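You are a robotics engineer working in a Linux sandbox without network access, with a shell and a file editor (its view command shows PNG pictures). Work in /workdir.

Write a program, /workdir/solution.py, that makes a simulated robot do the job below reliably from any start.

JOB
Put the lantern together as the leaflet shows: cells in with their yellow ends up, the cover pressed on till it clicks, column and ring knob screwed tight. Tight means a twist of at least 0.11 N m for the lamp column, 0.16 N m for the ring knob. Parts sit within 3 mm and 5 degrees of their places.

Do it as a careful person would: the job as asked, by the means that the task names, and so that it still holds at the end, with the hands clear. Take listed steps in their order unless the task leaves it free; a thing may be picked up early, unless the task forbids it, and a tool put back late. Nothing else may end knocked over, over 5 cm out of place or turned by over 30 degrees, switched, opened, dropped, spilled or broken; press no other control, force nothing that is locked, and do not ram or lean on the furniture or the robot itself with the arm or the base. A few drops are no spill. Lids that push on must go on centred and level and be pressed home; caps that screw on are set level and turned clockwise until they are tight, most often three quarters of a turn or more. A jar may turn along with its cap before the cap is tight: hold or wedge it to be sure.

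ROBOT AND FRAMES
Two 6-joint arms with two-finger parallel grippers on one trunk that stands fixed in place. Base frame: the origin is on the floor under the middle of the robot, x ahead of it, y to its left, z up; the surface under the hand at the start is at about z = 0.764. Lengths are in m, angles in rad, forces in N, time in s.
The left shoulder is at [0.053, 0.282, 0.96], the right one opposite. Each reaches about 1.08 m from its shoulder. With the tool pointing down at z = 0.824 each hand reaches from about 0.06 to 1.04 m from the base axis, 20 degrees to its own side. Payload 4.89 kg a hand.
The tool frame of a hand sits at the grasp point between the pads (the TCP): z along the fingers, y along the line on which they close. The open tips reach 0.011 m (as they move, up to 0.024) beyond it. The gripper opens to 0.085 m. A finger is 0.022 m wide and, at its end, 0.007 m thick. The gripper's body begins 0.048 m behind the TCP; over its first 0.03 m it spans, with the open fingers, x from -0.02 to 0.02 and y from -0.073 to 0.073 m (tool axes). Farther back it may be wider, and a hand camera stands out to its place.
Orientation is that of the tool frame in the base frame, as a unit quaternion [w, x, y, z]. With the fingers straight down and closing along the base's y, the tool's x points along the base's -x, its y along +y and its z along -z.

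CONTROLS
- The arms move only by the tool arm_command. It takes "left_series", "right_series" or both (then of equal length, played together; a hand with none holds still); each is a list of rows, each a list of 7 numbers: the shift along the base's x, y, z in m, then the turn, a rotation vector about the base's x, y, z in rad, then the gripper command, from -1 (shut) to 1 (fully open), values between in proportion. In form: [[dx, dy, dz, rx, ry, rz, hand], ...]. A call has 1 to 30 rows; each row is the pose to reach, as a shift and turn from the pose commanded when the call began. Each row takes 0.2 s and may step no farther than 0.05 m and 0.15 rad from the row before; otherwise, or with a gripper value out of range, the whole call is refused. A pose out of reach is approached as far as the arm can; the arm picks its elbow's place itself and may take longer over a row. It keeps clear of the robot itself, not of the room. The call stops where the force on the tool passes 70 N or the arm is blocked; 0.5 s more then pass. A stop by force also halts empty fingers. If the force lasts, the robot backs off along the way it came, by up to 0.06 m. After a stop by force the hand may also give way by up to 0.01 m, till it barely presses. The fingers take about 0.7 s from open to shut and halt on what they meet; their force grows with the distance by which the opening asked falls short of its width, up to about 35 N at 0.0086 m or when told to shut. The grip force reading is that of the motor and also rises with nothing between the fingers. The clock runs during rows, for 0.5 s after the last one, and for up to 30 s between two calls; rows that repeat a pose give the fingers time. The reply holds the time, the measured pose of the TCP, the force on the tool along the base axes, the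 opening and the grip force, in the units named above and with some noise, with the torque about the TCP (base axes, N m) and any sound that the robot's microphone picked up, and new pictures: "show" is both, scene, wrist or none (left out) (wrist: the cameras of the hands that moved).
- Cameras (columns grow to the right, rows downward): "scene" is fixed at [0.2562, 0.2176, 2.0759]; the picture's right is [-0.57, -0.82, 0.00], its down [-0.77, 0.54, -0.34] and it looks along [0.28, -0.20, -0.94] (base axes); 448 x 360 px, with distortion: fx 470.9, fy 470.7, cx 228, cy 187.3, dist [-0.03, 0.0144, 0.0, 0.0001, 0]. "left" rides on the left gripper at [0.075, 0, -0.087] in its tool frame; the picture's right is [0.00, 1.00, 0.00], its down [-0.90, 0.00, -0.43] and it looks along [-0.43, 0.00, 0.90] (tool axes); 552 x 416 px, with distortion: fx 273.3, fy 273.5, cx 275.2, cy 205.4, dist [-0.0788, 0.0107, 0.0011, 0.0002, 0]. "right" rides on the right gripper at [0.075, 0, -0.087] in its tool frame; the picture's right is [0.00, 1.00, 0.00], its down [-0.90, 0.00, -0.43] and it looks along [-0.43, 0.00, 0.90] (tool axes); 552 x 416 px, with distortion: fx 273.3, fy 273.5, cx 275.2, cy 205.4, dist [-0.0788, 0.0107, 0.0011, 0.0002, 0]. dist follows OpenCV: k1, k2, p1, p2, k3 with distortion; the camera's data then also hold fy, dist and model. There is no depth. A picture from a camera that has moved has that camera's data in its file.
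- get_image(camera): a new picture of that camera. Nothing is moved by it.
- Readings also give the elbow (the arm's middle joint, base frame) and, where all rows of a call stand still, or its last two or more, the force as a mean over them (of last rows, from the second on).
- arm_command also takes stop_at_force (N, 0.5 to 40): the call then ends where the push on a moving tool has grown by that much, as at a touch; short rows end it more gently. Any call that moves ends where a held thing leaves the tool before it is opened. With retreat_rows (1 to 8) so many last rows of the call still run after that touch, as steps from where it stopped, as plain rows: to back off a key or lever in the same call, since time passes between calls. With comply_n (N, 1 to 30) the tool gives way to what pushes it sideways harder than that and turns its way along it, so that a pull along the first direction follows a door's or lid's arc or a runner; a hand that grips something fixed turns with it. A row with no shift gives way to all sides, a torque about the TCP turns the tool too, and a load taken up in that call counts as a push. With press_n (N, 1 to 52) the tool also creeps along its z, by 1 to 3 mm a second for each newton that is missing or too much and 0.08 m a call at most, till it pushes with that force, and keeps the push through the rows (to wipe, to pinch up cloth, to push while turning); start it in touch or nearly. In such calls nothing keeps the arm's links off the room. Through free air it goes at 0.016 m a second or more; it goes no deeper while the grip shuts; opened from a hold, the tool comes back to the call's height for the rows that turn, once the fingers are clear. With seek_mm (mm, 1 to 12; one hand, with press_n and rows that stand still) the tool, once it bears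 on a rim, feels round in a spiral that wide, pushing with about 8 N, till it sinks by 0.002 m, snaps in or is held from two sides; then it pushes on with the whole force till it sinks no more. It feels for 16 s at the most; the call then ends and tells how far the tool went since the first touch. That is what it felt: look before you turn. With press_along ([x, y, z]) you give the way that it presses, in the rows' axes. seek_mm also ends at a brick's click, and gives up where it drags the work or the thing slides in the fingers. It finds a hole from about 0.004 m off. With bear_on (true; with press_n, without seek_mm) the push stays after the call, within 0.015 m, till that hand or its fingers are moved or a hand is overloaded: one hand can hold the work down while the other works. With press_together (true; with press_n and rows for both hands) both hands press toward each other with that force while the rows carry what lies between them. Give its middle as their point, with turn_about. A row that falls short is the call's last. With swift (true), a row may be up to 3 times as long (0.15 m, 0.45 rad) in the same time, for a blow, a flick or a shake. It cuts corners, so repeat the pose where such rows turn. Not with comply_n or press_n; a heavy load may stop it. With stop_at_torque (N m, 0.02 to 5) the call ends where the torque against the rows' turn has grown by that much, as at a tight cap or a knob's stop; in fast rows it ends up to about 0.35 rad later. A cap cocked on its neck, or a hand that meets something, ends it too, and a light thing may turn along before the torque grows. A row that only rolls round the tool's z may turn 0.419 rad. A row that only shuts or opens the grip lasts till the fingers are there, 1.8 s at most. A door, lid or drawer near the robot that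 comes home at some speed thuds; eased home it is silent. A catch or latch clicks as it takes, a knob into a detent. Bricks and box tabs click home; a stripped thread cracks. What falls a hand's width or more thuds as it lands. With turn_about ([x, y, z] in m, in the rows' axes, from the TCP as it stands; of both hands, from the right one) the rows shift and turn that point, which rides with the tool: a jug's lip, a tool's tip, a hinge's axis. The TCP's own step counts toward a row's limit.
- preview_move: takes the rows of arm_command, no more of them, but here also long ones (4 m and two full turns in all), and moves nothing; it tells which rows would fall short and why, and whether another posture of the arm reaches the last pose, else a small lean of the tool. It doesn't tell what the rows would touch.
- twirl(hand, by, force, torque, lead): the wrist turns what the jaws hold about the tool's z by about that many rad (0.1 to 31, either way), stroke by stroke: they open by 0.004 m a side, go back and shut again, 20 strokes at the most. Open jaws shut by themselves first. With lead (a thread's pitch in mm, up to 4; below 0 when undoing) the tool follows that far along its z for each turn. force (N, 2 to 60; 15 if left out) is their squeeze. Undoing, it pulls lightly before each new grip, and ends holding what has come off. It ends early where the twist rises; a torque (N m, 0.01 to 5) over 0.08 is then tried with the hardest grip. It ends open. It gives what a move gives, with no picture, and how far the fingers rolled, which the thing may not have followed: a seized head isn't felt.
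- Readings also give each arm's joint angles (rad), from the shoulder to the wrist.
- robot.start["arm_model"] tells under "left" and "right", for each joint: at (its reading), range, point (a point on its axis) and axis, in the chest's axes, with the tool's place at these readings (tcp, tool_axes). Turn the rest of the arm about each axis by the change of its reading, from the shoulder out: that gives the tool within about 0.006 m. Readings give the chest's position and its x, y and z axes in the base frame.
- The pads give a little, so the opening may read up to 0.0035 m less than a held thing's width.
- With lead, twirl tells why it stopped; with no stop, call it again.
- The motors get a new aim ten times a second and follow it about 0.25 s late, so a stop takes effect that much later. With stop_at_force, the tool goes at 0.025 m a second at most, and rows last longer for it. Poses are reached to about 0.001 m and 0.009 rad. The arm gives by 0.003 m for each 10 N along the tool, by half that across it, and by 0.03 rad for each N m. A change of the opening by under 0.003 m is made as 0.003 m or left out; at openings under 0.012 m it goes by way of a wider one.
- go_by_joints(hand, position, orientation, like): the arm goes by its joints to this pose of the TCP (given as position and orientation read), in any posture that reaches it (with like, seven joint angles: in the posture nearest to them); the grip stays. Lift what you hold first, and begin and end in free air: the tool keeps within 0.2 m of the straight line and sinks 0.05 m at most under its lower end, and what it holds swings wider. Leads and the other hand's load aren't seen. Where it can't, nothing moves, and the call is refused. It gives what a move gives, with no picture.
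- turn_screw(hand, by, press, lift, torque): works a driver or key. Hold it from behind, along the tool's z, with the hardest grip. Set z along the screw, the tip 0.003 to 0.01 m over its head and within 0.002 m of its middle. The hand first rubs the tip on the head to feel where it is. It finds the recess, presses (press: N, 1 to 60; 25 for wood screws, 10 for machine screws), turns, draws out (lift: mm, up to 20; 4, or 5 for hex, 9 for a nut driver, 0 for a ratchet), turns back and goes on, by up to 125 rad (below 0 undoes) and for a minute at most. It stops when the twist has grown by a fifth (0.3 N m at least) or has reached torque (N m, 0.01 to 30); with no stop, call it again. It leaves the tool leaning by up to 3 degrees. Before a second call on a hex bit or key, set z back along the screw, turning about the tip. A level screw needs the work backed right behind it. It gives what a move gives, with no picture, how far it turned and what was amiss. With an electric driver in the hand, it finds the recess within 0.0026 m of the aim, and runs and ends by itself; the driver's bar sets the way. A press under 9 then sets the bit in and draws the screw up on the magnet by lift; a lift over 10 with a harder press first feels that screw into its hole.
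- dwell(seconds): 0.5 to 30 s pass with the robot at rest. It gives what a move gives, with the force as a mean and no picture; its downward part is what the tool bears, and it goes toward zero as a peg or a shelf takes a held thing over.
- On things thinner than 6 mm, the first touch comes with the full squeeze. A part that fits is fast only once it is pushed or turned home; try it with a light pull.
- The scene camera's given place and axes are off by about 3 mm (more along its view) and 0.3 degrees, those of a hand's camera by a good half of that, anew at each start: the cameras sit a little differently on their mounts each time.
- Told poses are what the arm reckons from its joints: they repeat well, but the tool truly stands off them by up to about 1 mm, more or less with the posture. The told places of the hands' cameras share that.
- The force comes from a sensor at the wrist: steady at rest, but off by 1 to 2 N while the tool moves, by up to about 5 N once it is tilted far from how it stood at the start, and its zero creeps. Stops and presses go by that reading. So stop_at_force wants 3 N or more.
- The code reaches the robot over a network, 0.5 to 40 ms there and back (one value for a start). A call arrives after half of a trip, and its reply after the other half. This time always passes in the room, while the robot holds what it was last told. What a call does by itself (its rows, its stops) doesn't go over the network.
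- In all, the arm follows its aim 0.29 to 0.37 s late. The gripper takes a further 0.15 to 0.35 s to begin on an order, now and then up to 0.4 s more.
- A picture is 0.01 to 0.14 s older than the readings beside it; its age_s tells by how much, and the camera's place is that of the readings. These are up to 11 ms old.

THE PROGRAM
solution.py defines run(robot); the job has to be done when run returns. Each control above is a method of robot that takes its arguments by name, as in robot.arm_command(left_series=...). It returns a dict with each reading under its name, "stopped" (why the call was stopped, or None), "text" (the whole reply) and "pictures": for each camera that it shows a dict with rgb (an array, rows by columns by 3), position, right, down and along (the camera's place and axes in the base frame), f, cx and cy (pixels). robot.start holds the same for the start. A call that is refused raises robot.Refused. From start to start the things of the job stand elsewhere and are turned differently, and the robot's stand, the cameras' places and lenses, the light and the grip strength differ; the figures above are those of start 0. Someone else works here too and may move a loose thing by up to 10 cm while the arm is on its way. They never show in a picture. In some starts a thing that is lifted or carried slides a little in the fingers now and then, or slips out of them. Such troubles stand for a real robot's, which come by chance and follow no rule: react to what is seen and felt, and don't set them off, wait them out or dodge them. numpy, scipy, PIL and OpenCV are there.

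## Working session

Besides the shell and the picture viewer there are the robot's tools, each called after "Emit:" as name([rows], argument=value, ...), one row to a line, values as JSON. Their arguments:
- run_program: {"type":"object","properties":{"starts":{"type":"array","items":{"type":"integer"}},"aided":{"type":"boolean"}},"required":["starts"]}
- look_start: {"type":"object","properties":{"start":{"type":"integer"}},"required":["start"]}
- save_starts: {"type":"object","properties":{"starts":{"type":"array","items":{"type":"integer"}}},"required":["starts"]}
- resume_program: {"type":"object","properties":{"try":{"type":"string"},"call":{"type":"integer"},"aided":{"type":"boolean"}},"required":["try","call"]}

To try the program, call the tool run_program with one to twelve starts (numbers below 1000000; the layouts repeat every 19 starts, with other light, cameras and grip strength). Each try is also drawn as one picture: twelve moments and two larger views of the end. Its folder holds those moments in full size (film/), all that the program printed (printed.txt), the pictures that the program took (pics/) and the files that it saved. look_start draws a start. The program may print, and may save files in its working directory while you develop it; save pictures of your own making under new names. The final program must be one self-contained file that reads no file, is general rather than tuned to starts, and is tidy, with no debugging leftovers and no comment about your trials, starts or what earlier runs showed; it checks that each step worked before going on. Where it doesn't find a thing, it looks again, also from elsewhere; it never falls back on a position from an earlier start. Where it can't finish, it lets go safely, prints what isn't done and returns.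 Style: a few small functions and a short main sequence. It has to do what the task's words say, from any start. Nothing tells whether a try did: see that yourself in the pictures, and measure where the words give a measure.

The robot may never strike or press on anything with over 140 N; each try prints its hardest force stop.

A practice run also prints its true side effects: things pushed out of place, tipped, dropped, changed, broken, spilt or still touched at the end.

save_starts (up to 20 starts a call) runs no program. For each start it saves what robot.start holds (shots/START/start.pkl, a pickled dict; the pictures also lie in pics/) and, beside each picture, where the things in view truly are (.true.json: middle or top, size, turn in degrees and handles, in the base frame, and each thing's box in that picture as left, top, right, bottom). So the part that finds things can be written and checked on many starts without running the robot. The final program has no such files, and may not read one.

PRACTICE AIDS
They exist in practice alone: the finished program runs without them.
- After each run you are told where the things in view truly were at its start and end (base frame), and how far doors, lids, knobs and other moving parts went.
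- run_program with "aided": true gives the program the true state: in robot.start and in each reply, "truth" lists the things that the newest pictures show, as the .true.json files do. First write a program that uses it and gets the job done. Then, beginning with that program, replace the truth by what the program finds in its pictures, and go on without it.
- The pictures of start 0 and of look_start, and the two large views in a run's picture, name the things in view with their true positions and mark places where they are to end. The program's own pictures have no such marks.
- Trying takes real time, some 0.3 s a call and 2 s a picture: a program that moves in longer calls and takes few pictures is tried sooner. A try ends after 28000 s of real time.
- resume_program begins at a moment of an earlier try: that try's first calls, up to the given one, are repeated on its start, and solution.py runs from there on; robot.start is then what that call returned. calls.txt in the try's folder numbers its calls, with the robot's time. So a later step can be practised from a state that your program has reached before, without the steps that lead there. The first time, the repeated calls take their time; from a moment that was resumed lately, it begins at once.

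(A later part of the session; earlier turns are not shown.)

```bash
cd /workdir && cat src/7_skills.py dev/wrap.py
```

```text
# ---------------------------------------------------------------- the steps

THREAD_PLAY = 0.004  # a part that is not yet screwed or pressed home rests this much over its seat
TIGHTENING = {COLUMN: (0.24, 0.025), KNOB: (0.29, 0.06)}  # twist to reach, turn per step
BRACE_GAP = 0.064


def take(bench, plan):
    """Comes down on the part, looking twice, and grips it. Gives the way up that clears its place."""
    arm, part = plan.arm, plan.part
    bench.park(bench.other(arm))
    arm.grip = part.shape.width + APPROACH
    bench.travel(arm, plan.pick.shifted(way_in(part, plan.pick, HOVER)))
    bench.follow_part(part, [arm.look()])
    arm.slide(plan.pick.shifted(way_in(part, plan.pick)))
    bench.follow_part(part, [arm.look()])
    if arm.touch(plan.pick, force=6):
        raise Trouble(f"the fingers met something over the {part.shape.name}")
    arm.set_grip(0.0)
    if abs(arm.gap - part.shape.width) > 0.003:
        raise Trouble(f"the fingers did not close on the {part.shape.name}")
    arm.held = Part(part.shape, plan.pick.inverse() @ part.pose)
    bench.loose.remove(part)
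    return UP * np.linalg.norm(way_in(part, plan.pick))


def gauge(arm, view):
    """Updates where the part sits in the fingers."""
    tool, fits = view.tool, []
    part = Part(arm.held.shape, tool @ arm.held.pose)
    axes = np.array([part.pose.axis, np.cross(tool.R[:, 1], part.pose.axis)])
    for shift in (np.zeros(3), slide_onto_edges([part], [view], 0.01, axes=axes)[0]):
        guess = Part(part.shape, part.pose.shifted(shift))
        x = adjust(lambda x: ([moved(guess, x, tool.R, tool.p)], None),
                   [0.0015, 0.0004, 0.0015, 0.008, 0.03, 0.008, 0.2], [view], reaches=(6, 4, 3, 2, 1.5))
        fits.append(moved(guess, x, tool.R, tool.p))
        fits[-1].score = support(fits[-1:], [view]) - 10 * np.linalg.norm(shift)
    best = max(fits, key=lambda fit: fit.score)
    arm.held.pose = tool.inverse() @ best.pose
    return best


def aimed(arm, tool, target):
    """The planned tool pose, mended so that the held part comes to the target."""
    R = swing(tool.R @ arm.held.pose.axis, target.axis) @ tool.R
    return Pose(target.p - R @ arm.held.pose.p, R)


def withdraw(bench, arm, top):
    """Straight up until the fingertips are over this height."""
    tips = arm.tool.world(hand_points(arm.gap, 2)[0])[:, 2].min()
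    arm.slide(arm.tool.shifted(UP * max(top + 0.01 - tips, 0.01)))


def set_down(bench, arm, tool, target):
    """Puts the held part down on the board."""
    bench.travel(arm, aimed(arm, tool, target).shifted(UP * 0.025))
    gauge(arm, arm.look())
    goal = aimed(arm, tool, target)
    arm.slide(goal.shifted(UP * 0.008))
    arm.touch(goal.shifted(UP * -0.005), force=4)
    part = Part(arm.held.shape, arm.tool @ arm.held.pose)
    arm.let_go()
    bench.loose.append(bench.table.settled(part) or part)
    withdraw(bench, arm, part.skin[:, 2].max())


def sight(bench, arm, tool, seat):
    """Holds the part over the lantern and finds both in the hand's pictures. Gives the tool's goal and its way up."""
    def goal():
        return aimed(arm, tool, bench.seat(seat))

    way, views = UP * (bench.lantern_top + ABOVE - bench.seat(seat).p[2]), []
    if arm.held.shape.radius > 0.04:
        asides = [goal().shifted(way + tool.R @ aside * [1, 1, 0])
                  for aside in ([-0.08, 0, 0], [0, 0.1, 0], [0, -0.1, 0], [0.08, 0, 0])]
        cloud = bench.cloud(arm)
        bench.travel(arm, min(asides, key=lambda pose: round(min(arm.risk(pose, arm.gap, cloud, bench.table), 9) + 0.3)))
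        views.append(arm.look())
        if not bench.follow_lantern(views, [gauge(arm, views[-1])]):
            raise Trouble("the lantern is no longer where it was")
        views = []
    bench.travel(arm, goal().shifted(way))
    views.append(arm.look())
    if not bench.follow_lantern(views, [gauge(arm, views[-1])]):
        raise Trouble("the lantern is no longer where it was")
    return goal(), way


def lower(arm, goal):
    """Lowers the held part, feeling for the opening if it stands on a rim. True if it comes to its seat."""
    play = THREAD_PLAY if arm.held.shape in (COVER, COLUMN, KNOB) else 0.0
    for feel in (False, True):
        if feel:
            arm.press(8, 2, seek_mm=3)
            arm.ease()
        below = arm.tool.shifted(UP * (goal.p[2] - 0.006 - arm.tool.p[2]))
        if arm.touch(below) and arm.tool.p[2] - goal.p[2] < play + 0.003:
            return True
    return False


def insert(bench, arm, tool, seat):
    """Brings the held part over the lantern and down onto its seat."""
    for _ in range(3):
        goal, way = sight(bench, arm, tool, seat)
        arm.slide(goal.shifted(way - UP * 0.002))
        if lower(arm, goal):
            return
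        arm.slide(arm.tool.shifted(UP * (goal.p[2] + way[2] - arm.tool.p[2])))
    raise Trouble(f"the {arm.held.shape.name} does not go onto its seat")


def press_home(arm):
    for force in (25, 40):
        arm.press(force, 10)
        arm.ease()
        if "snap" in arm.heard or "click" in arm.heard:
            return
    raise Trouble("the cover did not click")


def brace(bench, arm):
    """Straddles the lantern with the open fingers and bears on the cover's shoulder. Gives the way back out."""
    other, options = bench.other(arm), []
    rolled = [other.skin(other.tool @ spun(angle)) for angle in np.arange(1, 8) * np.pi / 4]
    for bearing, lean in itertools.product(np.arange(24) * np.pi / 12, (1.0, 1.1)):
        R = tool_frame(bearing, lean)
        tool = Pose(bench.seat(SHOULDER).p + UP * 0.008 - R @ [0.011, 0, tip_depth(BRACE_GAP)], R)
        options.append((0.0, tool, heading(bearing) * 0.08, (tool, heading(bearing) * 0.08)))
    cost, choice = cheapest(bench, arm, np.vstack([bench.cloud(arm), *rolled]), options, BRACE_GAP)
    if not choice:
        raise Trouble("the other hand can't get at the lantern to hold it")
    (tool, way), arm.grip = choice, BRACE_GAP
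    bench.travel(arm, tool.shifted(way))
    arm.slide(tool)
    if not arm.touch(tool.shifted(UP * -0.018), force=4):
        raise Trouble("the other hand did not meet the cover")
    arm.press(15, 3, bear_on=True)
    return [tool, tool.shifted(way)]


def tighten(arm, shape):
    """Turns on in small steps, with a full grip, until the twist is there."""
    twist, step = TIGHTENING[shape]
    for _ in range(3):
        if arm.roll(arm.tool) > 0.3:
            arm.follow(arm.sweep(arm.tool, arm.tool @ spun(-np.pi)))
        arm.command(np.zeros((4, 6)))
        idle = arm.twist
        arm.set_grip(0.0)
        while arm.twist - idle < twist and arm.roll(arm.tool) < MAX_ROLL - step:
            arm.command([[0, 0, 0, 0, 0, -step]] * 4)
        tight = arm.twist - idle >= twist
        arm.set_grip(shape.width + RELEASE)
        if tight:
            return
    raise Trouble(f"the {shape.name} does not come tight")


def screw(bench, arm):
    """Runs the held part down its thread and tightens it, while the other hand holds the lantern."""
    shape, helper = arm.held.shape, bench.other(arm)
    way_out = brace(bench, helper)
    try:
        arm.held, arm.grip = None, shape.width + RELEASE
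        for _ in range(3):
            arm.read(arm.robot.twirl(hand=arm.side, by=12, force=15, torque=0.2, lead=1.25))
            if "twist" in arm.text:
                return tighten(arm, shape)
        raise Trouble(f"the {shape.name} turns without taking the thread")
    finally:
        helper.ease()
        for pose in way_out:
            helper.slide(pose)


def fasten(bench, arm, seat):
    """Makes the seated part fast, lets go and checks that it is there."""
    shape = arm.held.shape
    if shape is COVER:
        press_home(arm)
    if shape in TIGHTENING:
        screw(bench, arm)
    else:
        arm.let_go()
    withdraw(bench, arm, max(bench.lantern_top, bench.seat(seat).p[2] + shape.length) + 0.01)
    bench.lantern.append(Part(shape, bench.seat(seat)))
    view = arm.look()
    if not bench.follow_lantern([view]) or support(bench.lantern[-1:], [view], bench.lantern[:-1]) < 0.1:
        bench.lantern.pop()
        raise Trouble(f"the {shape.name} is not seen on the lantern")
    bench.wanted.remove(shape)


def recover(bench):
    """Empties the hands safely and takes them up, clear of everything."""
    for arm in bench.arms:
        if arm.held and abs(arm.gap - arm.held.shape.width) <= 0.005:
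            part = Part(arm.held.shape, arm.tool @ arm.held.pose)
            grasp = Pose(np.zeros(3), np.eye(3)) @ arm.held.pose.inverse()
            options = [(price, target @ grasp, UP * 0.03, target) for price, target in standing_places(bench, part)]
            _, target = cheapest(bench, arm, bench.cloud(arm), options, part.shape.width + RELEASE)
            set_down(bench, arm, target @ grasp, target)
        elif arm.grip == 0:
            arm.held = None
            arm.set_grip(arm.gap + APPROACH)
        if arm.tool.p[2] < 0.95:
            arm.play(between(arm.tool, arm.tool.shifted(UP * 0.04)))


def carry(bench, shape, seat):
    """One carry of a part of this shape. True if that has put it on the lantern."""
    def off_seat(part):
        return np.linalg.norm(part.pose.p - bench.seat(seat).p)

    parts = sorted((part for part in bench.loose if part.shape is shape), key=lambda part: (part.lying, off_seat(part)))
    plans = (plan_carry(bench, part, bench.seat(seat)) for part in parts)
    plan, direct = next((choice for choice in plans if choice[0]), (None, False))
    if not plan:
        raise Trouble(f"no {shape.name} is found that can be taken")
    arm, way_up = plan.arm, take(bench, plan)
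    if not direct or off_seat(plan.part) > 0.007 or not lower(arm, aimed(arm, arm.tool, bench.seat(seat))):
        arm.slide(arm.tool.shifted(way_up))
        if not direct:
            set_down(bench, arm, plan.tool, plan.target)
            return False
        insert(bench, arm, plan.tool, seat)
    fasten(bench, arm, seat)
    return True


def install(bench, shape, seat):
    """Brings one part to its seat, by way of other places if need be; after trouble it looks again."""
    troubles = 0
    for _ in range(12):
        try:
            if carry(bench, shape, seat):
                return
        except Trouble as trouble:
            troubles += 1
            if troubles > 3:
                raise
            print(f"Looking again: {trouble}.")
            recover(bench)
            bench.loose.insert(0, Part(shape, bench.seat(seat)))
            bench.survey()
    raise Trouble(f"the {shape.name} could not be brought within reach")


# Each part with the place of its foot in the base's frame, in the leaflet's order.
SHOULDER = (0, 0, 0.077)
STEPS = [(CELL, (*socket / 1000, 0.006)) for socket in SOCKETS] + [
    (COVER, (0, 0, 0.04)), (COLUMN, (0, 0, 0.089)), (CONE, (0, 0, 0.089)),
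    (GLOBE, SHOULDER), (HOOD, (0, 0, 0.166)), (KNOB, (0, 0, 0.192))]


def run(robot):
    bench = Bench(robot, [shape for shape, _ in STEPS])
    try:
        bench.survey()
        for shape, seat in STEPS:
            install(bench, shape, seat)
        print("The lantern is together.")
    except Trouble as trouble:
        print(f"Stopped: {trouble}. Not done: {', '.join(shape.name for shape in bench.wanted)}.")
        recover(bench)
    for arm in bench.arms:
        bench.park(arm)


# ======== development logging
import pickle, time, traceback
_N={'rechargeable cell':CELL,'lantern base':BASE,'battery cover':COVER,'lamp column':COLUMN,'reflector cone':CONE,'lantern globe':GLOBE,'lantern hood':HOOD,'ring knob':KNOB}
_S={'truth':[], 'looks':[], 'log':[], 'n':0, 'clock':0}
def _log(*a): _S['log'].append(f"[{_S['n']} {_S['clock']:.0f}s] "+' '.join(str(x) for x in a))
def _r(v,k=1000,d=1): return np.round(np.asarray(v)*k,d).tolist()
def _err(part):
    c=[t for t in _S['truth'] if _N.get(t['name']) is part.shape]
    if not c: return ''
    t=min(c,key=lambda t:np.linalg.norm(t['centre']-part.middle))
    return f"err {_r(part.middle-t['centre'])} tilt {np.degrees(np.arccos(min(1,abs(part.pose.axis[2])))):.1f}/{t['tilt']}"
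class _Robot:
    def __init__(s,r): s._r=r; s.start=r.start; s.Refused=r.Refused
    def __getattr__(s,name):
        f=getattr(s._r,name)
        def g(**k):
            r=f(**k); _S['n']+=1; _S['clock']=r.get('clock',_S['clock'])
            if name=='get_image': _S['truth']=r.get('truth') or []
            else:
                side=k.get('hand') or ('left' if 'left_series' in k else 'right')
                odd=[l[:170] for l in r['text'].split('\n') if not l.startswith(('left','right','chest','clock')) and 'force on the tool changed' not in l]
                opts={a:b for a,b in k.items() if 'series' not in a}
                if odd or opts: _log('   ',name,side[0],opts,'p',_r(r[side+'_position']),'F',r[side+'_ft_force'],'gap',r[side+'_finger_gap'],'STOP' if r['stopped'] else '',odd)
                elif len(k[side+'_series'])==4 and k[side+'_series'][0]==k[side+'_series'][3]: _S['log'][-1]+=f" {r[side+'_ft_torque'][2]}"
            return r
        return g
def _wrap(owner,name,after):
    f=owner[name] if isinstance(owner,dict) else getattr(owner,name)
    def g(*a,**k):
        r=f(*a,**k); after(r,*a); return r
    owner.__setitem__(name,g) if isinstance(owner,dict) else setattr(owner,name,g)
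_G=globals()
def _look(v,arm):
    B=_S['bench']; P=lambda ps:[(p.shape.name,p.pose.p,p.pose.R) for p in ps]
    _S['looks'].append(dict(n=_S['n'],side=arm.side,p=arm.tool.p,R=arm.tool.R,gap=arm.gap,fix=(arm.camera_fix.p,arm.camera_fix.R),truth=_S['truth'],
        lens={k:x for k,x in v.lens.items() if k!='rgb'},held=P([arm.held] if arm.held else []),lantern=P(B.lantern),loose=P(B.loose)))
_wrap(Arm,'look',_look)
_wrap(Bench,'__init__',lambda r,b,*a:_S.__setitem__('bench',b))
_wrap(Bench,'survey',lambda r,b:_log('survey',' '.join('%s %.2f%s'%(p.shape.name,p.score,'~'*bool(p.lying)) for p in b.loose)))
_wrap(Bench,'calibrate',lambda r,b,a:_log('calib',a.side,_r(a.camera_fix.p),_r(Rotation.from_matrix(a.camera_fix.R).as_rotvec()),_err(b.lantern[0])))
_wrap(Bench,'refit',lambda r,b,p,*a:_log('  refit',p.shape.name,'%.2f'%r.score,'moved',_r(r.middle-p.middle),_err(r)))
_wrap(Bench,'follow_lantern',lambda r,b,v,o=():_log('  lantern',r,'%.2f'%support(b.lantern,v[-1:],o),'last %.2f'%support(b.lantern[-1:],v[-1:],[*b.lantern[:-1],*o]),_r(b.lantern[0].pose.p),_err(b.lantern[0])))
_wrap(_G,'gauge',lambda r,a,v:_log('  gauge','%.2f'%r.score,_r(a.held.pose.p),'ax',_r(a.held.pose.axis,1,3),_err(r)))
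_wrap(_G,'plan_carry',lambda r,b,p,s:_log('plan',p.shape.name,r[0] and (r[0].arm.side,round(float(r[0].cost),2),'direct' if r[1] else _r(r[0].target.p,1,3),'hand',_r((r[0].grasp.inverse()@resting_frame(p).inverse()@p.pose).p))))
_wrap(_G,'sight',lambda r,b,a,t,s:_log('  goal',_r(r[0].p)))
_print=print
def print(*a): _log('PRINT',*a); _print(f"[{_S['n']}]",*a)
_run=run
def run(robot):
    t0=time.time(); c0=time.process_time()
    try: _run(_Robot(robot))
    except Exception: print(traceback.format_exc()[-900:])
    _print('calls',_S['n'],'clock',round(_S['clock']),'real',round(time.time()-t0),'cpu',round(time.process_time()-c0))
    open('log.txt','w').write('\n'.join(_S['log'])+'\n'); pickle.dump(_S['looks'],open('looks.pkl','wb'))
```

```bash
cd /workdir && ls runs/016_start0 runs/016_start0/* | head -40; cat runs/016_start0/log.txt | cut -c1-220 | head -250
```

```text
runs/016_start0/calls.txt
runs/016_start0/film.png
runs/016_start0/log.txt
runs/016_start0/looks.pkl
runs/016_start0/printed.txt
runs/016_start0/solution.py

runs/016_start0:
calls.txt
film
film.png
log.txt
looks.pkl
pics
printed.txt
solution.py

runs/016_start0/film:
00_0s.png
01_31s.png
02_59s.png
03_96s.png
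04_127s.png
05_161s.png
06_205s.png
07_254s.png
08_375s.png
09_442s.png
10_549s.png
11_704s.png

runs/016_start0/pics:
000_left.json
000_left.png
000_right.json
000_right.png
000_scene.json
000_scene.png
003_left.json
003_left.png
[28 42s] calib right [-1.0, 2.2, -2.1] [-2.9, 2.2, 2.6] err [0.5, 0.2, 0.1] tilt 0.0/0
[39 64s] calib left [0.2, 0.6, 1.3] [1.5, 0.6, 1.1] err [-0.4, -0.4, 0.4] tilt 0.0/0
[39 64s] survey hood 0.59 cover 0.42 cell 0.65~ cell 0.61~ cell 0.49 column 0.54 knob 0.54~ cone 0.41 globe 0.34
[39 64s] plan cell ('left', 0.71, 'direct', 'hand', [0.0, 0.0, 70.6])
[42 86s]   refit cell 0.55 moved [0.3, -0.2, 0.0] err [-0.5, -0.2, 0.0] tilt 0.0/0
[44 87s]   refit cell 0.61 moved [0.1, 0.0, 0.0] err [-0.4, -0.2, 0.1] tilt 0.0/0
[45 89s]     arm_command l {'stop_at_force': 6} p [654.2, 222.1, 842.3] F [0.5, -0.4, 0.8] gap 0.0376  []
[51 95s]   gauge 0.60 [-0.5, -0.6, 70.8] ax [-0.005, 0.004, -1.0] err [-0.5, -0.1, -1.0] tilt 0.4/1
[51 95s]   lantern True 0.71 last 0.71 [682.5, -30.0, 772.4] err [-0.5, 0.0, 0.4] tilt 0.0/0
[51 95s]   goal [705.9, -29.5, 849.2]
[53 99s]     arm_command l {'stop_at_force': 5} p [706.5, -29.3, 848.3] F [-0.2, -0.6, 0.9] gap 0.0185 STOP []
[56 101s]   lantern True 0.65 last 0.55 [682.4, -30.1, 772.5] err [-0.6, -0.1, 0.5] tilt 0.0/0
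[56 101s] plan cell ('right', 1.12, [0.562, -0.007, 0.772], 'hand', [25.1, 0.0, 52.4])
[62 116s]   refit cell 0.69 moved [-0.9, -0.6, -0.0] err [2.0, -0.1, -0.0] tilt 90.0/90
[64 118s]   refit cell 0.68 moved [-0.4, -0.3, -0.0] err [1.6, -0.4, -0.0] tilt 90.0/90
[65 120s]     arm_command r {'stop_at_force': 6} p [470.7, -15.0, 791.7] F [0.1, -1.6, 0.9] gap 0.0383  []
[71 130s]   gauge 0.61 [24.5, -0.0, 52.5] ax [-0.704, 0.001, -0.71] err [1.4, 0.5, -1.6] tilt 0.3/1
[73 132s]     arm_command r {'stop_at_force': 4} p [545.4, -17.3, 826.1] F [1.3, -2.7, 1.6] gap 0.0182 STOP []
[75 135s] plan cell ('left', 0.72, 'direct', 'hand', [-0.0, 0.0, 70.6])
[80 146s]   refit cell 0.54 moved [-0.7, -0.3, 0.0] err [-0.5, 0.2, 0.0] tilt 0.1/0
[82 148s]   refit cell 0.61 moved [-0.2, -0.3, 0.0] err [-0.7, -0.1, 0.0] tilt 0.0/0
[83 149s]     arm_command l {'stop_at_force': 6} p [561.1, -7.4, 842.7] F [0.2, -0.6, 0.3] gap 0.038  []
[88 154s]   gauge 0.65 [-0.4, -0.3, 70.7] ax [-0.004, -0.0, -1.0] err [-0.4, 0.0, -1.0] tilt 0.1/0
[88 154s]   lantern True 0.64 last 0.00 [682.8, -30.1, 772.5] err [-0.2, -0.1, 0.5] tilt 0.0/0
[88 154s]   goal [670.6, -8.6, 849.1]
[90 159s]     arm_command l {'stop_at_force': 5} p [670.5, -9.3, 848.6] F [0.0, -0.3, 1.0] gap 0.0185 STOP []
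[93 161s]   lantern True 0.61 last 0.41 [682.3, -30.0, 772.5] err [-0.7, 0.0, 0.5] tilt 0.0/0
[93 161s] plan cell ('left', 1.18, [0.562, 0.025, 0.772], 'hand', [25.1, 0.0, 52.4])
[98 171s]   refit cell 0.70 moved [0.7, -1.3, -0.0] err [1.0, -0.5, -0.0] tilt 90.0/90
[100 172s]   refit cell 0.65 moved [-0.3, -0.3, 0.0] err [0.7, -0.9, 0.0] tilt 90.0/90
[101 174s]     arm_command l {'stop_at_force': 6} p [453.8, 143.6, 791.9] F [1.2, -1.7, 1.2] gap 0.038  []
[107 184s]   gauge 0.64 [24.8, -0.8, 52.2] ax [-0.7, 0.005, -0.714] err [-0.4, -0.5, -0.4] tilt 0.5/0
[109 186s]     arm_command l {'stop_at_force': 4} p [546.2, 34.7, 826.6] F [0.8, -2.4, 1.6] gap 0.0182 STOP []
[111 188s] plan cell ('right', 0.74, 'direct', 'hand', [0.0, 0.0, 70.6])
[116 200s]   refit cell 0.50 moved [0.3, 0.5, 0.1] err [0.6, 0.3, 0.1] tilt 0.0/0
[118 202s]   refit cell 0.62 moved [0.0, -0.3, -0.0] err [0.7, 0.1, 0.0] tilt 0.1/0
[119 203s]     arm_command r {'stop_at_force': 6} p [563.0, 24.5, 842.6] F [-0.2, -0.3, 0.0] gap 0.038  []
[125 210s]   gauge 0.57 [-0.3, 0.7, 70.9] ax [0.005, -0.007, -1.0] err [-0.3, 0.6, -0.8] tilt 0.8/1
[125 210s]   lantern True 0.61 last 0.46 [683.4, -30.0, 772.5] err [0.4, 0.0, 0.5] tilt 0.0/0
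[125 210s]   goal [671.7, -50.8, 849.3]
[127 214s]     arm_command r {'stop_at_force': 5} p [671.6, -50.8, 848.3] F [0.1, -0.3, 1.1] gap 0.0185 STOP []
[130 216s]   lantern True 0.67 last 0.61 [683.1, -29.8, 772.4] err [0.1, 0.2, 0.4] tilt 0.0/0
[130 216s] plan cover ('left', 0.4, 'direct', 'hand', [0.0, 0.0, 60.4])
[135 227s]   refit cover 0.55 moved [-0.1, 0.0, -0.2] err [-0.3, -0.3, 0.3] tilt 0.1/0
[137 228s]   refit cover 0.57 moved [-0.0, -0.2, 0.0] err [-0.4, -0.4, 0.4] tilt 0.0/0
[138 230s]     arm_command l {'stop_at_force': 6} p [782.0, 172.8, 832.3] F [0.1, -0.7, 0.1] gap 0.0693  []
[144 238s]   gauge 0.45 [-0.3, -0.1, 59.6] ax [0.01, -0.001, -1.0] err [-0.8, -0.2, 0.6] tilt 0.8/1
[144 238s]   lantern True 0.55 last 0.59 [682.7, -30.0, 772.5] err [-0.3, 0.0, 0.5] tilt 0.0/0
[148 241s]   gauge 0.46 [-0.3, -0.4, 59.7] ax [0.007, -0.0, -1.0] err [-0.1, -0.4, 1.1] tilt 0.2/1
[148 241s]   lantern True 0.62 last 0.00 [682.8, -30.2, 772.5] err [-0.2, -0.2, 0.5] tilt 0.0/0
[148 241s]   goal [683.1, -29.9, 872.2]
[150 244s]     arm_command l {'stop_at_force': 5} p [682.7, -29.9, 873.9] F [-0.1, -0.4, 0.9] gap 0.0485 STOP []
[151 247s]     arm_command l {'press_n': 25, 'press_along': [0, 0, -1]} p [683.2, -30.2, 872.4] F [-4.0, 1.5, 24.8] gap 0.0485  ['heard: snap']
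[157 253s]   lantern True 0.56 last 0.58 [683.0, -30.5, 772.5] err [0.0, -0.5, 0.5] tilt 0.0/0
[157 253s] plan column ('right', 0.39, 'direct', 'hand', [-0.0, 0.0, 82.3])
[161 262s]   refit column 0.66 moved [-0.5, 0.6, 0.1] err [0.5, 0.2, 0.1] tilt 0.0/0
[163 264s]   refit column 0.73 moved [-0.1, -0.1, -0.1] err [0.4, 0.1, -0.0] tilt 0.0/0
[164 268s]     arm_command r {'stop_at_force': 6} p [763.2, -169.2, 853.8] F [0.2, 0.8, 0.3] gap 0.0439  []
[170 274s]   gauge 0.63 [0.8, -0.1, 82.0] ax [-0.007, 0.002, -1.0] err [0.1, -0.3, -0.3] tilt 0.7/1
[170 274s]   lantern True 0.51 last 0.50 [683.8, -29.9, 772.5] err [0.8, 0.1, 0.5] tilt 0.0/0
[170 274s]   goal [684.1, -29.9, 943.5]
[172 276s]     arm_command r {'stop_at_force': 5} p [684.0, -29.8, 947.0] F [0.4, 0.3, 1.2] gap 0.0238 STOP []
[176 285s]     arm_command l {'stop_at_force': 4} p [674.1, -24.0, 867.2] F [0.7, -3.0, 3.0] gap 0.0644 STOP []
[177 286s]     arm_command l {'press_n': 15, 'press_along': [0, 0, -1], 'bear_on': True} p [673.9, -23.9, 866.9] F [0.4, -2.3, 13.8] gap 0.0644  []
[178 338s]     twirl r {'hand': 'right', 'by': 12, 'force': 15, 'torque': 0.2, 'lead': 1.25} p [683.3, -30.2, 944.3] F [0.8, 0.1, 0.0] gap 0.0353  ['fingers rolled: 12.008', 'strokes: 6']
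[179 375s]     twirl r {'hand': 'right', 'by': 12, 'force': 15, 'torque': 0.2, 'lead': 1.25} p [682.9, -29.8, 944.5] F [-0.4, 0.2, 0.6] gap 0.0356 STOP ['fingers rolled: 6.667', 'strokes: 5', 'stopped: the twist at the w
[198 402s]   lantern True 0.59 last 0.68 [684.8, -29.8, 772.5] err [0.8, 0.2, 0.5] tilt 0.0/0
[198 402s] plan cone ('right', 2.28, 'direct', 'hand', [9.9, 0.0, 25.7])
[204 418s]   refit cone 0.52 moved [0.3, 0.3, 0.2] err [0.7, 0.3, 0.2] tilt 0.0/0
[206 419s]   refit cone 0.46 moved [-0.0, -0.3, -0.1] err [0.6, -0.0, 0.0] tilt 0.0/0
[207 421s]     arm_command r {'stop_at_force': 6} p [593.2, -187.3, 798.7] F [0.7, 0.0, 0.9] gap 0.0644  []
[213 428s]   gauge 0.53 [10.2, 0.2, 26.1] ax [-0.637, -0.002, -0.771] err [1.4, 0.6, 0.2] tilt 0.7/1
[213 428s]   lantern True 0.62 last 0.70 [684.6, -29.2, 772.5] err [0.6, 0.8, 0.5] tilt 0.0/0
[213 428s]   goal [675.8, -29.4, 888.0]
[215 435s]     arm_command r {'stop_at_force': 5} p [675.7, -29.8, 888.1] F [1.1, -1.1, 1.2] gap 0.0449 STOP []
[218 438s]   lantern True 0.55 last 0.44 [684.4, -29.4, 772.5] err [0.4, 0.6, 0.5] tilt 0.0/0
[218 438s] plan globe ('right', 0.68, 'direct', 'hand', [-0.0, -0.0, 87.0])
[220 442s]   refit globe 0.42 moved [0.0, 0.2, -0.1] err [0.9, 0.2, 0.4] tilt 0.0/0
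[222 443s]   refit globe 0.42 moved [-0.5, 0.1, 0.1] err [0.3, 0.4, 0.5] tilt 0.1/0
[223 446s]     arm_command r {'stop_at_force': 6} p [770.3, -302.0, 858.7] F [-0.2, 0.1, 0.0] gap 0.0769  []
[228 453s]   gauge 0.50 [0.1, 0.3, 86.6] ax [-0.001, -0.002, -1.0] err [0.2, 0.1, 0.0] tilt 0.1/0
[228 453s]   lantern True 0.48 last 0.47 [684.0, -29.5, 772.5] err [-0.0, 0.5, 0.5] tilt 0.0/0
[228 453s]   goal [684.1, -29.6, 936.0]
[230 460s]     arm_command r {'stop_at_force': 5} p [684.5, -29.9, 936.4] F [0.0, 0.4, 0.9] gap 0.0564 STOP []
[233 462s]   lantern True 0.52 last 0.63 [684.5, -29.5, 772.5] err [0.5, 0.5, 0.5] tilt 0.0/0
[233 462s] plan hood ('right', 0.29, 'direct', 'hand', [0.0, 0.0, 41.2])
[236 466s]   refit hood 0.74 moved [0.4, 0.2, -0.0] err [0.4, 0.3, -0.1] tilt 0.1/0
[238 467s]   refit hood 0.74 moved [0.2, 0.1, 0.0] err [0.6, 0.4, -0.1] tilt 0.1/0
[239 469s]     arm_command r {'stop_at_force': 6} p [587.0, -283.8, 813.3] F [0.2, 0.6, 0.2] gap 0.0525  []
[245 477s]   gauge 0.74 [0.3, 0.2, 41.3] ax [-0.0, -0.001, -1.0] err [0.4, -0.1, 0.4] tilt 0.3/0
[245 477s]   lantern True 0.45 last 0.61 [685.2, -28.9, 772.5] err [1.2, 1.1, 0.5] tilt 0.0/0
[249 480s]   gauge 0.72 [0.3, 0.4, 41.1] ax [0.002, -0.002, -1.0] err [0.2, -0.1, 0.7] tilt 0.5/1
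[249 480s]   lantern True 0.35 last 0.10 [686.0, -27.1, 772.5] err [2.0, 2.9, 0.5] tilt 0.0/0
[249 480s]   goal [686.4, -27.3, 979.5]
[251 483s]     arm_command r {'stop_at_force': 5} p [686.9, -26.9, 1010.6] F [-0.1, -0.1, 1.3] gap 0.0317 STOP []
[252 488s]     arm_command r {'press_n': 8, 'press_along': [0, 0, -1], 'seek_mm': 3} p [685.0, -27.9, 979.7] F [0.7, -0.3, 0.5] gap 0.0317 STOP ['the right tool went since the first touch: [-0.0018, -0.0009, -0.0311]', '
[253 489s]     arm_command r {'stop_at_force': 5} p [684.9, -27.9, 979.7] F [0.7, 0.1, 0.9] gap 0.0317 STOP []
[256 491s]   lantern True 0.52 last 0.67 [684.6, -27.7, 772.5] err [0.6, 1.3, 0.5] tilt 0.0/0
[256 491s] plan knob ('right', 2.79, [0.625, -0.136, 0.772], 'hand', [4.7, 0.0, 33.9])
[260 502s]   refit knob 0.53 moved [-2.5, 1.6, 0.0] err [0.7, 0.7, -0.7] tilt 90.0/90
[262 503s]   refit knob 0.52 moved [-0.1, -0.1, 0.0] err [0.6, 0.5, -0.7] tilt 90.0/90
[263 505s]     arm_command r {'stop_at_force': 6} p [815.5, -205.0, 801.5] F [2.8, -5.8, 0.3] gap 0.0472  []
[270 517s]   gauge 0.60 [4.5, -0.1, 33.4] ax [-0.594, -0.001, -0.804] err [0.5, 0.6, 0.0] tilt 1.1/1
[272 519s]     arm_command r {'stop_at_force': 4} p [609.4, -135.9, 802.0] F [0.5, -0.8, 2.3] gap 0.0281 STOP []
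[274 522s] plan knob ('right', 0.62, 'direct', 'hand', [0.0, 0.0, 28.1])
[278 528s]   refit knob 0.55 moved [-0.3, 0.4, -0.0] err [0.3, 0.4, -0.3] tilt 0.1/0
[280 529s]   refit knob 0.58 moved [-0.1, 0.1, -0.0] err [0.3, 0.5, -0.3] tilt 0.1/0
[281 532s]     arm_command r {'stop_at_force': 6} p [625.5, -135.8, 800.2] F [0.0, -0.2, 0.1] gap 0.0479  []
[287 541s]   gauge 0.47 [0.7, 0.2, 28.2] ax [0.008, 0.002, -1.0] err [-1.2, -0.5, -0.5] tilt 0.6/0
[287 541s]   lantern True 0.54 last 0.67 [684.5, -27.8, 772.5] err [0.5, 1.2, 0.5] tilt 0.0/0
[287 541s]   goal [685.5, -27.8, 992.7]
[289 544s]     arm_command r {'stop_at_force': 5} p [685.5, -28.2, 996.0] F [-0.2, -1.3, 1.1] gap 0.0277 STOP []
[293 553s]     arm_command l {'stop_at_force': 4} p [675.1, -22.6, 867.3] F [1.0, -3.3, 2.2] gap 0.0644 STOP []
[294 554s]     arm_command l {'press_n': 15, 'press_along': [0, 0, -1], 'bear_on': True} p [674.8, -22.6, 867.0] F [0.5, -2.7, 13.6] gap 0.0644  []
[295 606s]     twirl r {'hand': 'right', 'by': 12, 'force': 15, 'torque': 0.2, 'lead': 1.25} p [684.4, -28.8, 994.0] F [0.2, 0.5, -0.3] gap 0.0413  ['fingers rolled: 12.008', 'strokes: 6']
[296 645s]     twirl r {'hand': 'right', 'by': 12, 'force': 15, 'torque': 0.2, 'lead': 1.25} p [684.9, -28.7, 994.6] F [-0.6, 0.0, 0.0] gap 0.0413 STOP ['fingers rolled: 7.121', 'strokes: 5', 'stopped: the twist at the w
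[331 691s]   lantern True 0.46 last 0.29 [685.4, -27.4, 772.4] err [0.4, 0.6, 0.4] tilt 0.0/0
[331 691s] PRINT The lantern is together.
```

```bash
cd /workdir && grep -n "twirl" runs/016_start0/log.txt runs/016_start13/log.txt | cut -c100-700; echo; cat runs/016_start0/printed.txt; cat runs/016_start13/printed.txt
```

```text
: 0.2, 'lead': 1.25} p [683.3, -30.2, 944.3] F [0.8, 0.1, 0.0] gap 0.0353  ['fingers rolled: 12.008', 'strokes: 6']
: 0.2, 'lead': 1.25} p [682.9, -29.8, 944.5] F [-0.4, 0.2, 0.6] gap 0.0356 STOP ['fingers rolled: 6.667', 'strokes: 5', 'stopped: the twist at the wrist rose to the torque asked for'] 0.01 0.17 0.19 0.2 0.18 0.22 0.22 0.23 0.27
': 0.2, 'lead': 1.25} p [684.4, -28.8, 994.0] F [0.2, 0.5, -0.3] gap 0.0413  ['fingers rolled: 12.008', 'strokes: 6']
': 0.2, 'lead': 1.25} p [684.9, -28.7, 994.6] F [-0.6, 0.0, 0.0] gap 0.0413 STOP ['fingers rolled: 7.121', 'strokes: 5', 'stopped: the twist at the wrist rose to the torque asked for'] 0.0 0.14 0.11 0.13 0.16 0.15 0.16 0.17 0.17 0.19 0.19 0.21 0.17 0.24 0.23 0.24 0.24 0.24 0.25 0.27 0.27 0.2 0.23 0.25 0.27 0.3
': 0.2, 'lead': 1.25} p [785.0, -79.8, 946.4] F [0.1, 0.0, -0.4] gap 0.0357  ['fingers rolled: 12.008', 'strokes: 5']
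': 0.2, 'lead': 1.25} p [785.3, -80.3, 945.7] F [0.0, -0.1, -0.5] gap 0.0353 STOP ['fingers rolled: 6.667', 'strokes: 5', 'stopped: the twist at the wrist rose to the torque asked for'] 0.0 0.18 0.17 0.18 0.42
e': 0.2, 'lead': 1.25} p [785.9, -79.7, 994.0] F [0.3, 0.2, -0.8] gap 0.041  ['fingers rolled: 12.008', 'strokes: 5']
e': 0.2, 'lead': 1.25} p [785.8, -79.4, 992.6] F [0.0, 0.2, -0.7] gap 0.0403 STOP ['fingers rolled: 7.121', 'strokes: 5', 'stopped: the twist at the wrist rose to the torque asked for'] 0.01 0.15 0.13 0.16 0.19 0.21 0.18 0.22 0.22 0.23 0.2 0.22 0.22 0.25 0.22 0.25 0.25 0.27 0.25 0.3

[331] The lantern is together.
calls 334 clock 704 real 507 cpu 38
[253] Looking again: the knob is no longer where it was.
[323] The lantern is together.
calls 326 clock 678 real 484 cpu 39
```

```bash
cd /workdir && cat runs/016_start13/log.txt | grep -v "stop_at_force': 6" | cut -c1-200
```

```text
[28 41s] calib right [0.2, 0.1, 0.0] [-1.9, 3.6, 2.0] err [-0.4, 0.2, -0.6] tilt 0.0/0
[39 63s] calib left [-0.7, -0.3, -2.8] [0.5, 1.4, 1.0] err [0.5, -0.3, -0.2] tilt 0.0/0
[39 63s] survey hood 0.76 cover 0.46 cell 0.65 cell 0.53 cell 0.47 column 0.64 knob 0.69~ cone 0.46 globe 0.39
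[39 63s] plan cell ('right', 0.75, 'direct', 'hand', [0.0, 0.0, 70.6])
[43 86s]   refit cell 0.45 moved [0.3, 0.0, 0.0] err [-0.8, -0.2, 0.0] tilt 0.0/0
[45 87s]   refit cell 0.57 moved [-0.2, -0.1, 0.0] err [-1.0, -0.3, 0.0] tilt 0.1/0
[52 97s]   gauge 0.62 [-0.5, -0.9, 71.0] ax [0.002, 0.008, -1.0] err [-1.2, -0.4, -1.7] tilt 0.3/1
[52 97s]   lantern True 0.62 last 0.62 [782.4, -80.3, 771.8] err [-0.6, -0.3, -0.2] tilt 0.0/0
[52 97s]   goal [806.0, -80.2, 848.9]
[54 101s]     arm_command r {'stop_at_force': 5} p [806.0, -80.5, 848.3] F [0.0, -0.1, 0.5] gap 0.0179 STOP []
[57 103s]   lantern True 0.62 last 0.51 [782.4, -80.6, 771.8] err [-0.6, -0.6, -0.2] tilt 0.0/0
[57 103s] plan cell ('left', 0.74, 'direct', 'hand', [-0.0, 0.0, 70.6])
[62 113s]   refit cell 0.61 moved [0.5, 0.7, 0.1] err [0.5, -0.2, 0.1] tilt 0.0/0
[64 115s]   refit cell 0.64 moved [-0.1, 0.1, 0.0] err [0.5, -0.1, 0.1] tilt 0.0/0
[69 120s]   gauge 0.62 [-0.9, -0.1, 70.8] ax [0.001, 0.001, -1.0] err [0.9, -0.1, -0.7] tilt 0.3/0
[69 120s]   lantern True 0.65 last 0.00 [783.6, -80.6, 771.8] err [0.6, -0.6, -0.2] tilt 0.0/0
[69 120s]   goal [771.1, -59.3, 848.7]
[71 125s]     arm_command l {'stop_at_force': 5} p [771.8, -58.9, 848.5] F [-0.1, -0.2, 1.5] gap 0.0179 STOP []
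[74 128s]   lantern True 0.63 last 0.52 [783.6, -80.5, 771.8] err [0.6, -0.5, -0.2] tilt 0.0/0
[74 128s] plan cell ('left', 0.76, 'direct', 'hand', [0.0, 0.0, 70.6])
[78 132s]   refit cell 0.53 moved [0.2, -0.2, -0.0] err [0.4, -0.1, -0.0] tilt 0.1/0
[80 133s]   refit cell 0.59 moved [0.3, -0.2, 0.0] err [0.7, -0.3, -0.0] tilt 0.1/0
[87 143s]   gauge 0.53 [0.2, 0.2, 70.3] ax [-0.003, -0.004, -1.0] err [0.6, 0.2, -0.5] tilt 0.0/1
[87 143s]   lantern True 0.65 last 0.54 [783.7, -80.7, 771.8] err [0.7, -0.7, -0.2] tilt 0.0/0
[87 143s]   goal [771.5, -101.3, 848.2]
[89 148s]     arm_command l {'stop_at_force': 5} p [771.3, -101.0, 848.2] F [0.3, 0.4, 1.3] gap 0.0179 STOP []
[92 150s]   lantern True 0.64 last 0.36 [783.9, -80.6, 771.8] err [0.9, -0.6, -0.2] tilt 0.0/0
[92 150s] plan cover ('left', 0.96, 'direct', 'hand', [15.0, 0.0, 60.6])
[96 157s]   refit cover 0.56 moved [1.2, 0.2, -0.3] err [0.4, -0.0, 0.2] tilt 0.0/0
[98 158s]   refit cover 0.50 moved [0.4, -0.0, 0.1] err [0.8, -0.0, 0.3] tilt 0.0/0
[103 166s]   gauge 0.48 [14.2, -0.2, 60.2] ax [-0.248, 0.002, -0.969] err [0.2, -0.3, 0.4] tilt 0.3/0
[103 166s]   lantern True 0.68 last 0.59 [783.7, -80.5, 771.8] err [0.7, -0.5, -0.2] tilt 0.0/0
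[107 169s]   gauge 0.49 [14.3, -0.0, 60.6] ax [-0.248, 0.001, -0.969] err [1.0, 0.1, 0.0] tilt 0.4/0
[107 169s]   lantern True 0.61 last 0.00 [783.8, -80.4, 771.8] err [0.8, -0.4, -0.2] tilt 0.0/0
[107 169s]   goal [782.7, -79.8, 874.2]
[109 173s]     arm_command l {'stop_at_force': 5} p [782.8, -80.2, 875.7] F [-0.5, 0.2, 2.4] gap 0.0479 STOP []
[110 176s]     arm_command l {'press_n': 25, 'press_along': [0, 0, -1]} p [783.0, -80.0, 874.2] F [-3.6, 2.5, 24.7] gap 0.0479  ['heard: snap']
[116 181s]   lantern True 0.56 last 0.55 [784.4, -80.9, 771.9] err [0.4, 0.1, -0.1] tilt 0.0/0
[116 181s] plan column ('right', 0.42, 'direct', 'hand', [0.0, 0.0, 82.3])
[120 190s]   refit column 0.71 moved [0.4, -0.3, -0.0] err [-0.6, 0.2, -0.0] tilt 0.1/0
[122 191s]   refit column 0.69 moved [-0.2, -0.4, 0.0] err [-0.8, -0.2, 0.0] tilt 0.2/0
[129 201s]   gauge 0.66 [0.4, -0.5, 82.7] ax [-0.005, 0.003, -1.0] err [-1.0, -0.3, -0.2] tilt 0.6/1
[129 201s]   lantern True 0.29 last 0.28 [784.4, -79.0, 771.9] err [0.4, 2.0, -0.1] tilt 0.0/0
[129 201s]   goal [784.3, -78.8, 943.5]
[131 204s]     arm_command r {'stop_at_force': 5} p [784.4, -78.5, 955.1] F [0.5, 0.0, 0.7] gap 0.0239 STOP []
[132 208s]     arm_command r {'press_n': 8, 'press_along': [0, 0, -1], 'seek_mm': 3} p [783.4, -79.6, 947.2] F [-1.1, -0.1, 0.1] gap 0.0239 STOP ['the right tool went since the first touch: [-0.001, -
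[133 209s]     arm_command r {'stop_at_force': 5} p [783.3, -79.7, 947.2] F [0.3, 0.6, 0.3] gap 0.0239 STOP []
[137 217s]     arm_command l {'stop_at_force': 4} p [774.0, -73.6, 867.0] F [2.1, 1.1, 3.8] gap 0.0638 STOP []
[138 219s]     arm_command l {'press_n': 15, 'press_along': [0, 0, -1], 'bear_on': True} p [773.8, -73.5, 866.8] F [1.8, 1.4, 12.9] gap 0.0638  []
[139 261s]     twirl r {'hand': 'right', 'by': 12, 'force': 15, 'torque': 0.2, 'lead': 1.25} p [785.0, -79.8, 946.4] F [0.1, 0.0, -0.4] gap 0.0357  ['fingers rolled: 12.008', 'strokes: 5']
[140 308s]     twirl r {'hand': 'right', 'by': 12, 'force': 15, 'torque': 0.2, 'lead': 1.25} p [785.3, -80.3, 945.7] F [0.0, -0.1, -0.5] gap 0.0353 STOP ['fingers rolled: 6.667', 'strokes: 5', 'stoppe
[154 324s]   lantern True 0.52 last 0.67 [785.1, -80.5, 771.9] err [-0.9, 0.5, -0.1] tilt 0.0/0
[154 324s] plan cone ('right', 2.16, 'direct', 'hand', [9.9, -0.0, 25.7])
[159 335s]   refit cone 0.43 moved [0.5, -0.8, -0.1] err [-0.7, -0.4, -0.1] tilt 0.1/0
[161 336s]   refit cone 0.41 moved [-0.5, -0.4, -0.1] err [-1.2, -0.8, -0.2] tilt 0.0/0
[168 347s]   gauge 0.47 [10.1, 0.0, 26.6] ax [-0.644, 0.001, -0.765] err [-1.4, 0.1, -0.8] tilt 0.3/1
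[168 347s]   lantern True 0.59 last 0.67 [785.1, -80.8, 771.8] err [-0.9, 0.2, -0.2] tilt 0.0/0
[168 347s]   goal [775.7, -80.8, 887.7]
[170 354s]     arm_command r {'stop_at_force': 5} p [775.9, -81.3, 887.6] F [1.7, 0.3, 0.1] gap 0.0445 STOP []
[173 356s]   lantern True 0.49 last 0.33 [785.3, -80.8, 771.8] err [-0.7, 0.2, -0.2] tilt 0.0/0
[173 356s] plan globe ('right', 1.77, 'direct', 'hand', [49.0, -0.0, 75.3])
[175 360s]   refit globe 0.47 moved [1.9, -1.4, -1.7] err [-1.1, -0.0, 0.2] tilt 15.1/15
[177 361s]   refit globe 0.38 moved [0.1, -0.3, -0.3] err [-1.0, -0.3, -0.1] tilt 15.1/15
[183 371s]   gauge 0.39 [49.2, -0.2, 75.1] ax [-0.614, 0.003, -0.789] err [-1.2, 0.2, -0.1] tilt 0.3/0
[183 371s]   lantern True 0.51 last 0.42 [785.5, -80.8, 771.8] err [-0.5, 0.2, -0.2] tilt 0.0/0
[183 371s]   goal [778.5, -82.7, 938.3]
[185 379s]     arm_command r {'stop_at_force': 5} p [778.7, -82.8, 938.1] F [1.6, -0.2, 0.1] gap 0.0562 STOP []
[188 381s]   lantern True 0.46 last 0.57 [785.4, -80.9, 771.8] err [-0.6, 0.1, -0.2] tilt 0.0/0
[188 381s] plan hood ('right', 0.34, 'direct', 'hand', [0.0, 0.0, 41.2])
[191 385s]   refit hood 0.77 moved [-0.1, -0.6, -0.0] err [-0.3, -0.1, -0.1] tilt 0.0/0
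[193 386s]   refit hood 0.76 moved [-0.5, -0.1, 0.0] err [-0.8, -0.2, -0.1] tilt 0.1/0
[200 396s]   gauge 0.73 [-1.1, -0.0, 41.6] ax [0.005, 0.001, -1.0] err [-0.2, -0.3, -0.5] tilt 0.5/1
[200 396s]   lantern True 0.48 last 0.61 [786.2, -80.4, 771.9] err [0.2, 0.6, -0.1] tilt 0.0/0
[204 400s]   gauge 0.71 [-0.8, 0.0, 42.1] ax [0.005, 0.001, -1.0] err [-0.2, -0.1, -0.7] tilt 0.1/0
[204 400s]   lantern True 0.37 last 0.37 [785.7, -80.3, 771.9] err [-0.3, 0.7, -0.1] tilt 0.0/0
[204 400s]   goal [785.1, -80.6, 980.0]
[206 404s]     arm_command r {'stop_at_force': 5} p [785.6, -80.4, 979.6] F [0.7, -0.2, 1.0] gap 0.0308 STOP []
[209 406s]   lantern True 0.49 last 0.64 [786.0, -80.1, 771.9] err [-0.0, 0.9, -0.1] tilt 0.0/0
[209 406s] plan knob ('right', 0.76, [0.67, -0.089, 0.785], 'hand', [-7.7, 0.0, 17.6])
[212 412s]   refit knob 0.61 moved [0.4, -0.6, 0.0] err [0.1, -0.8, -0.7] tilt 90.0/90
[214 413s]   refit knob 0.56 moved [-0.7, 0.1, 0.1] err [-0.6, -0.7, -0.6] tilt 90.0/90
[222 425s]   gauge 0.49 [-6.5, -0.1, 17.1] ax [1.0, -0.001, -0.005] err [0.1, 0.2, 0.2] tilt 89.7/90
[224 427s]     arm_command r {'stop_at_force': 4} p [666.8, -94.6, 802.7] F [0.5, 0.0, 0.3] gap 0.0274 STOP []
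[226 429s] plan knob ('left', 1.16, [0.659, -0.108, 0.772], 'hand', [4.7, 0.0, 33.9])
[232 443s]   refit knob 0.56 moved [1.1, 0.8, 0.0] err [0.5, 1.1, -0.7] tilt 90.0/90
[234 444s]   refit knob 0.51 moved [0.1, -0.0, 0.0] err [0.6, 1.0, -0.7] tilt 90.0/90
[242 457s]   gauge 0.43 [3.7, 0.5, 34.0] ax [-0.6, -0.0, -0.8] err [0.7, 0.4, 0.4] tilt 0.6/4
[244 459s]     arm_command l {'stop_at_force': 4} p [644.5, -99.9, 803.3] F [0.9, 0.9, 3.6] gap 0.0281 STOP []
[246 461s] plan knob ('right', 0.59, 'direct', 'hand', [0.0, 0.0, 28.1])
[251 473s]   refit knob 0.49 moved [-2.8, -1.2, -0.0] err [-0.9, -0.4, -0.3] tilt 0.0/0
[253 474s]   refit knob 0.00 moved [-5.1, -7.0, -0.0] err [-22.0, 47.5, -0.3] tilt 0.0/0
[253 474s] PRINT Looking again: the knob is no longer where it was.
[273 502s]   lantern True 0.44 last 0.31 [785.9, -80.1, 771.9] err [-0.1, 0.9, -0.1] tilt 0.0/0
[273 502s]   refit knob 0.02 moved [-1.9, -0.9, -0.1] err [106.0, 97.0, 191.5] tilt 0.6/0
[273 502s]   refit knob 0.01 moved [-2.3, -5.0, 0.0] err [-23.2, 63.6, -0.2] tilt 0.0/0
[273 502s] survey knob 0.55
[273 502s] plan knob ('right', 0.58, 'direct', 'hand', [0.0, 0.0, 28.1])
[276 510s]   refit knob 0.63 moved [-0.2, -0.9, -0.0] err [-0.9, -0.6, -0.3] tilt 0.1/0
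[278 511s]   refit knob 0.53 moved [-0.8, -0.5, 0.0] err [-1.6, -1.0, -0.3] tilt 0.1/0
[284 520s]   gauge 0.50 [0.2, 0.1, 28.3] ax [0.007, -0.0, -1.0] err [-2.3, -0.3, -0.5] tilt 0.2/0
[284 520s]   lantern True 0.49 last 0.62 [786.1, -80.1, 771.9] err [0.1, 0.9, -0.1] tilt 0.1/0
[284 520s]   goal [786.4, -80.0, 992.2]
[286 522s]     arm_command r {'stop_at_force': 5} p [787.2, -79.9, 1003.6] F [0.1, -0.2, 1.0] gap 0.0277 STOP []
[287 530s]     arm_command r {'press_n': 8, 'press_along': [0, 0, -1], 'seek_mm': 3} p [784.9, -78.2, 996.3] F [0.0, -0.7, 0.3] gap 0.0277 STOP ['the right tool went since the first touch: [-0.0024, 0
[288 531s]     arm_command r {'stop_at_force': 5} p [784.6, -78.4, 996.2] F [-0.2, -0.8, 0.5] gap 0.0277 STOP []
[292 539s]     arm_command l {'stop_at_force': 4} p [776.6, -74.7, 867.1] F [3.2, 1.5, 3.9] gap 0.0638 STOP []
[293 541s]     arm_command l {'press_n': 15, 'press_along': [0, 0, -1], 'bear_on': True} p [776.4, -74.7, 866.7] F [2.5, 1.6, 13.0] gap 0.0638  []
[294 583s]     twirl r {'hand': 'right', 'by': 12, 'force': 15, 'torque': 0.2, 'lead': 1.25} p [785.9, -79.7, 994.0] F [0.3, 0.2, -0.8] gap 0.041  ['fingers rolled: 12.008', 'strokes: 5']
[295 630s]     twirl r {'hand': 'right', 'by': 12, 'force': 15, 'torque': 0.2, 'lead': 1.25} p [785.8, -79.4, 992.6] F [0.0, 0.2, -0.7] gap 0.0403 STOP ['fingers rolled: 7.121', 'strokes: 5', 'stopped
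[323 667s]   lantern True 0.47 last 0.17 [786.1, -79.6, 771.9] err [0.1, -0.6, -0.1] tilt 0.1/0
[323 667s] PRINT The lantern is together.
```

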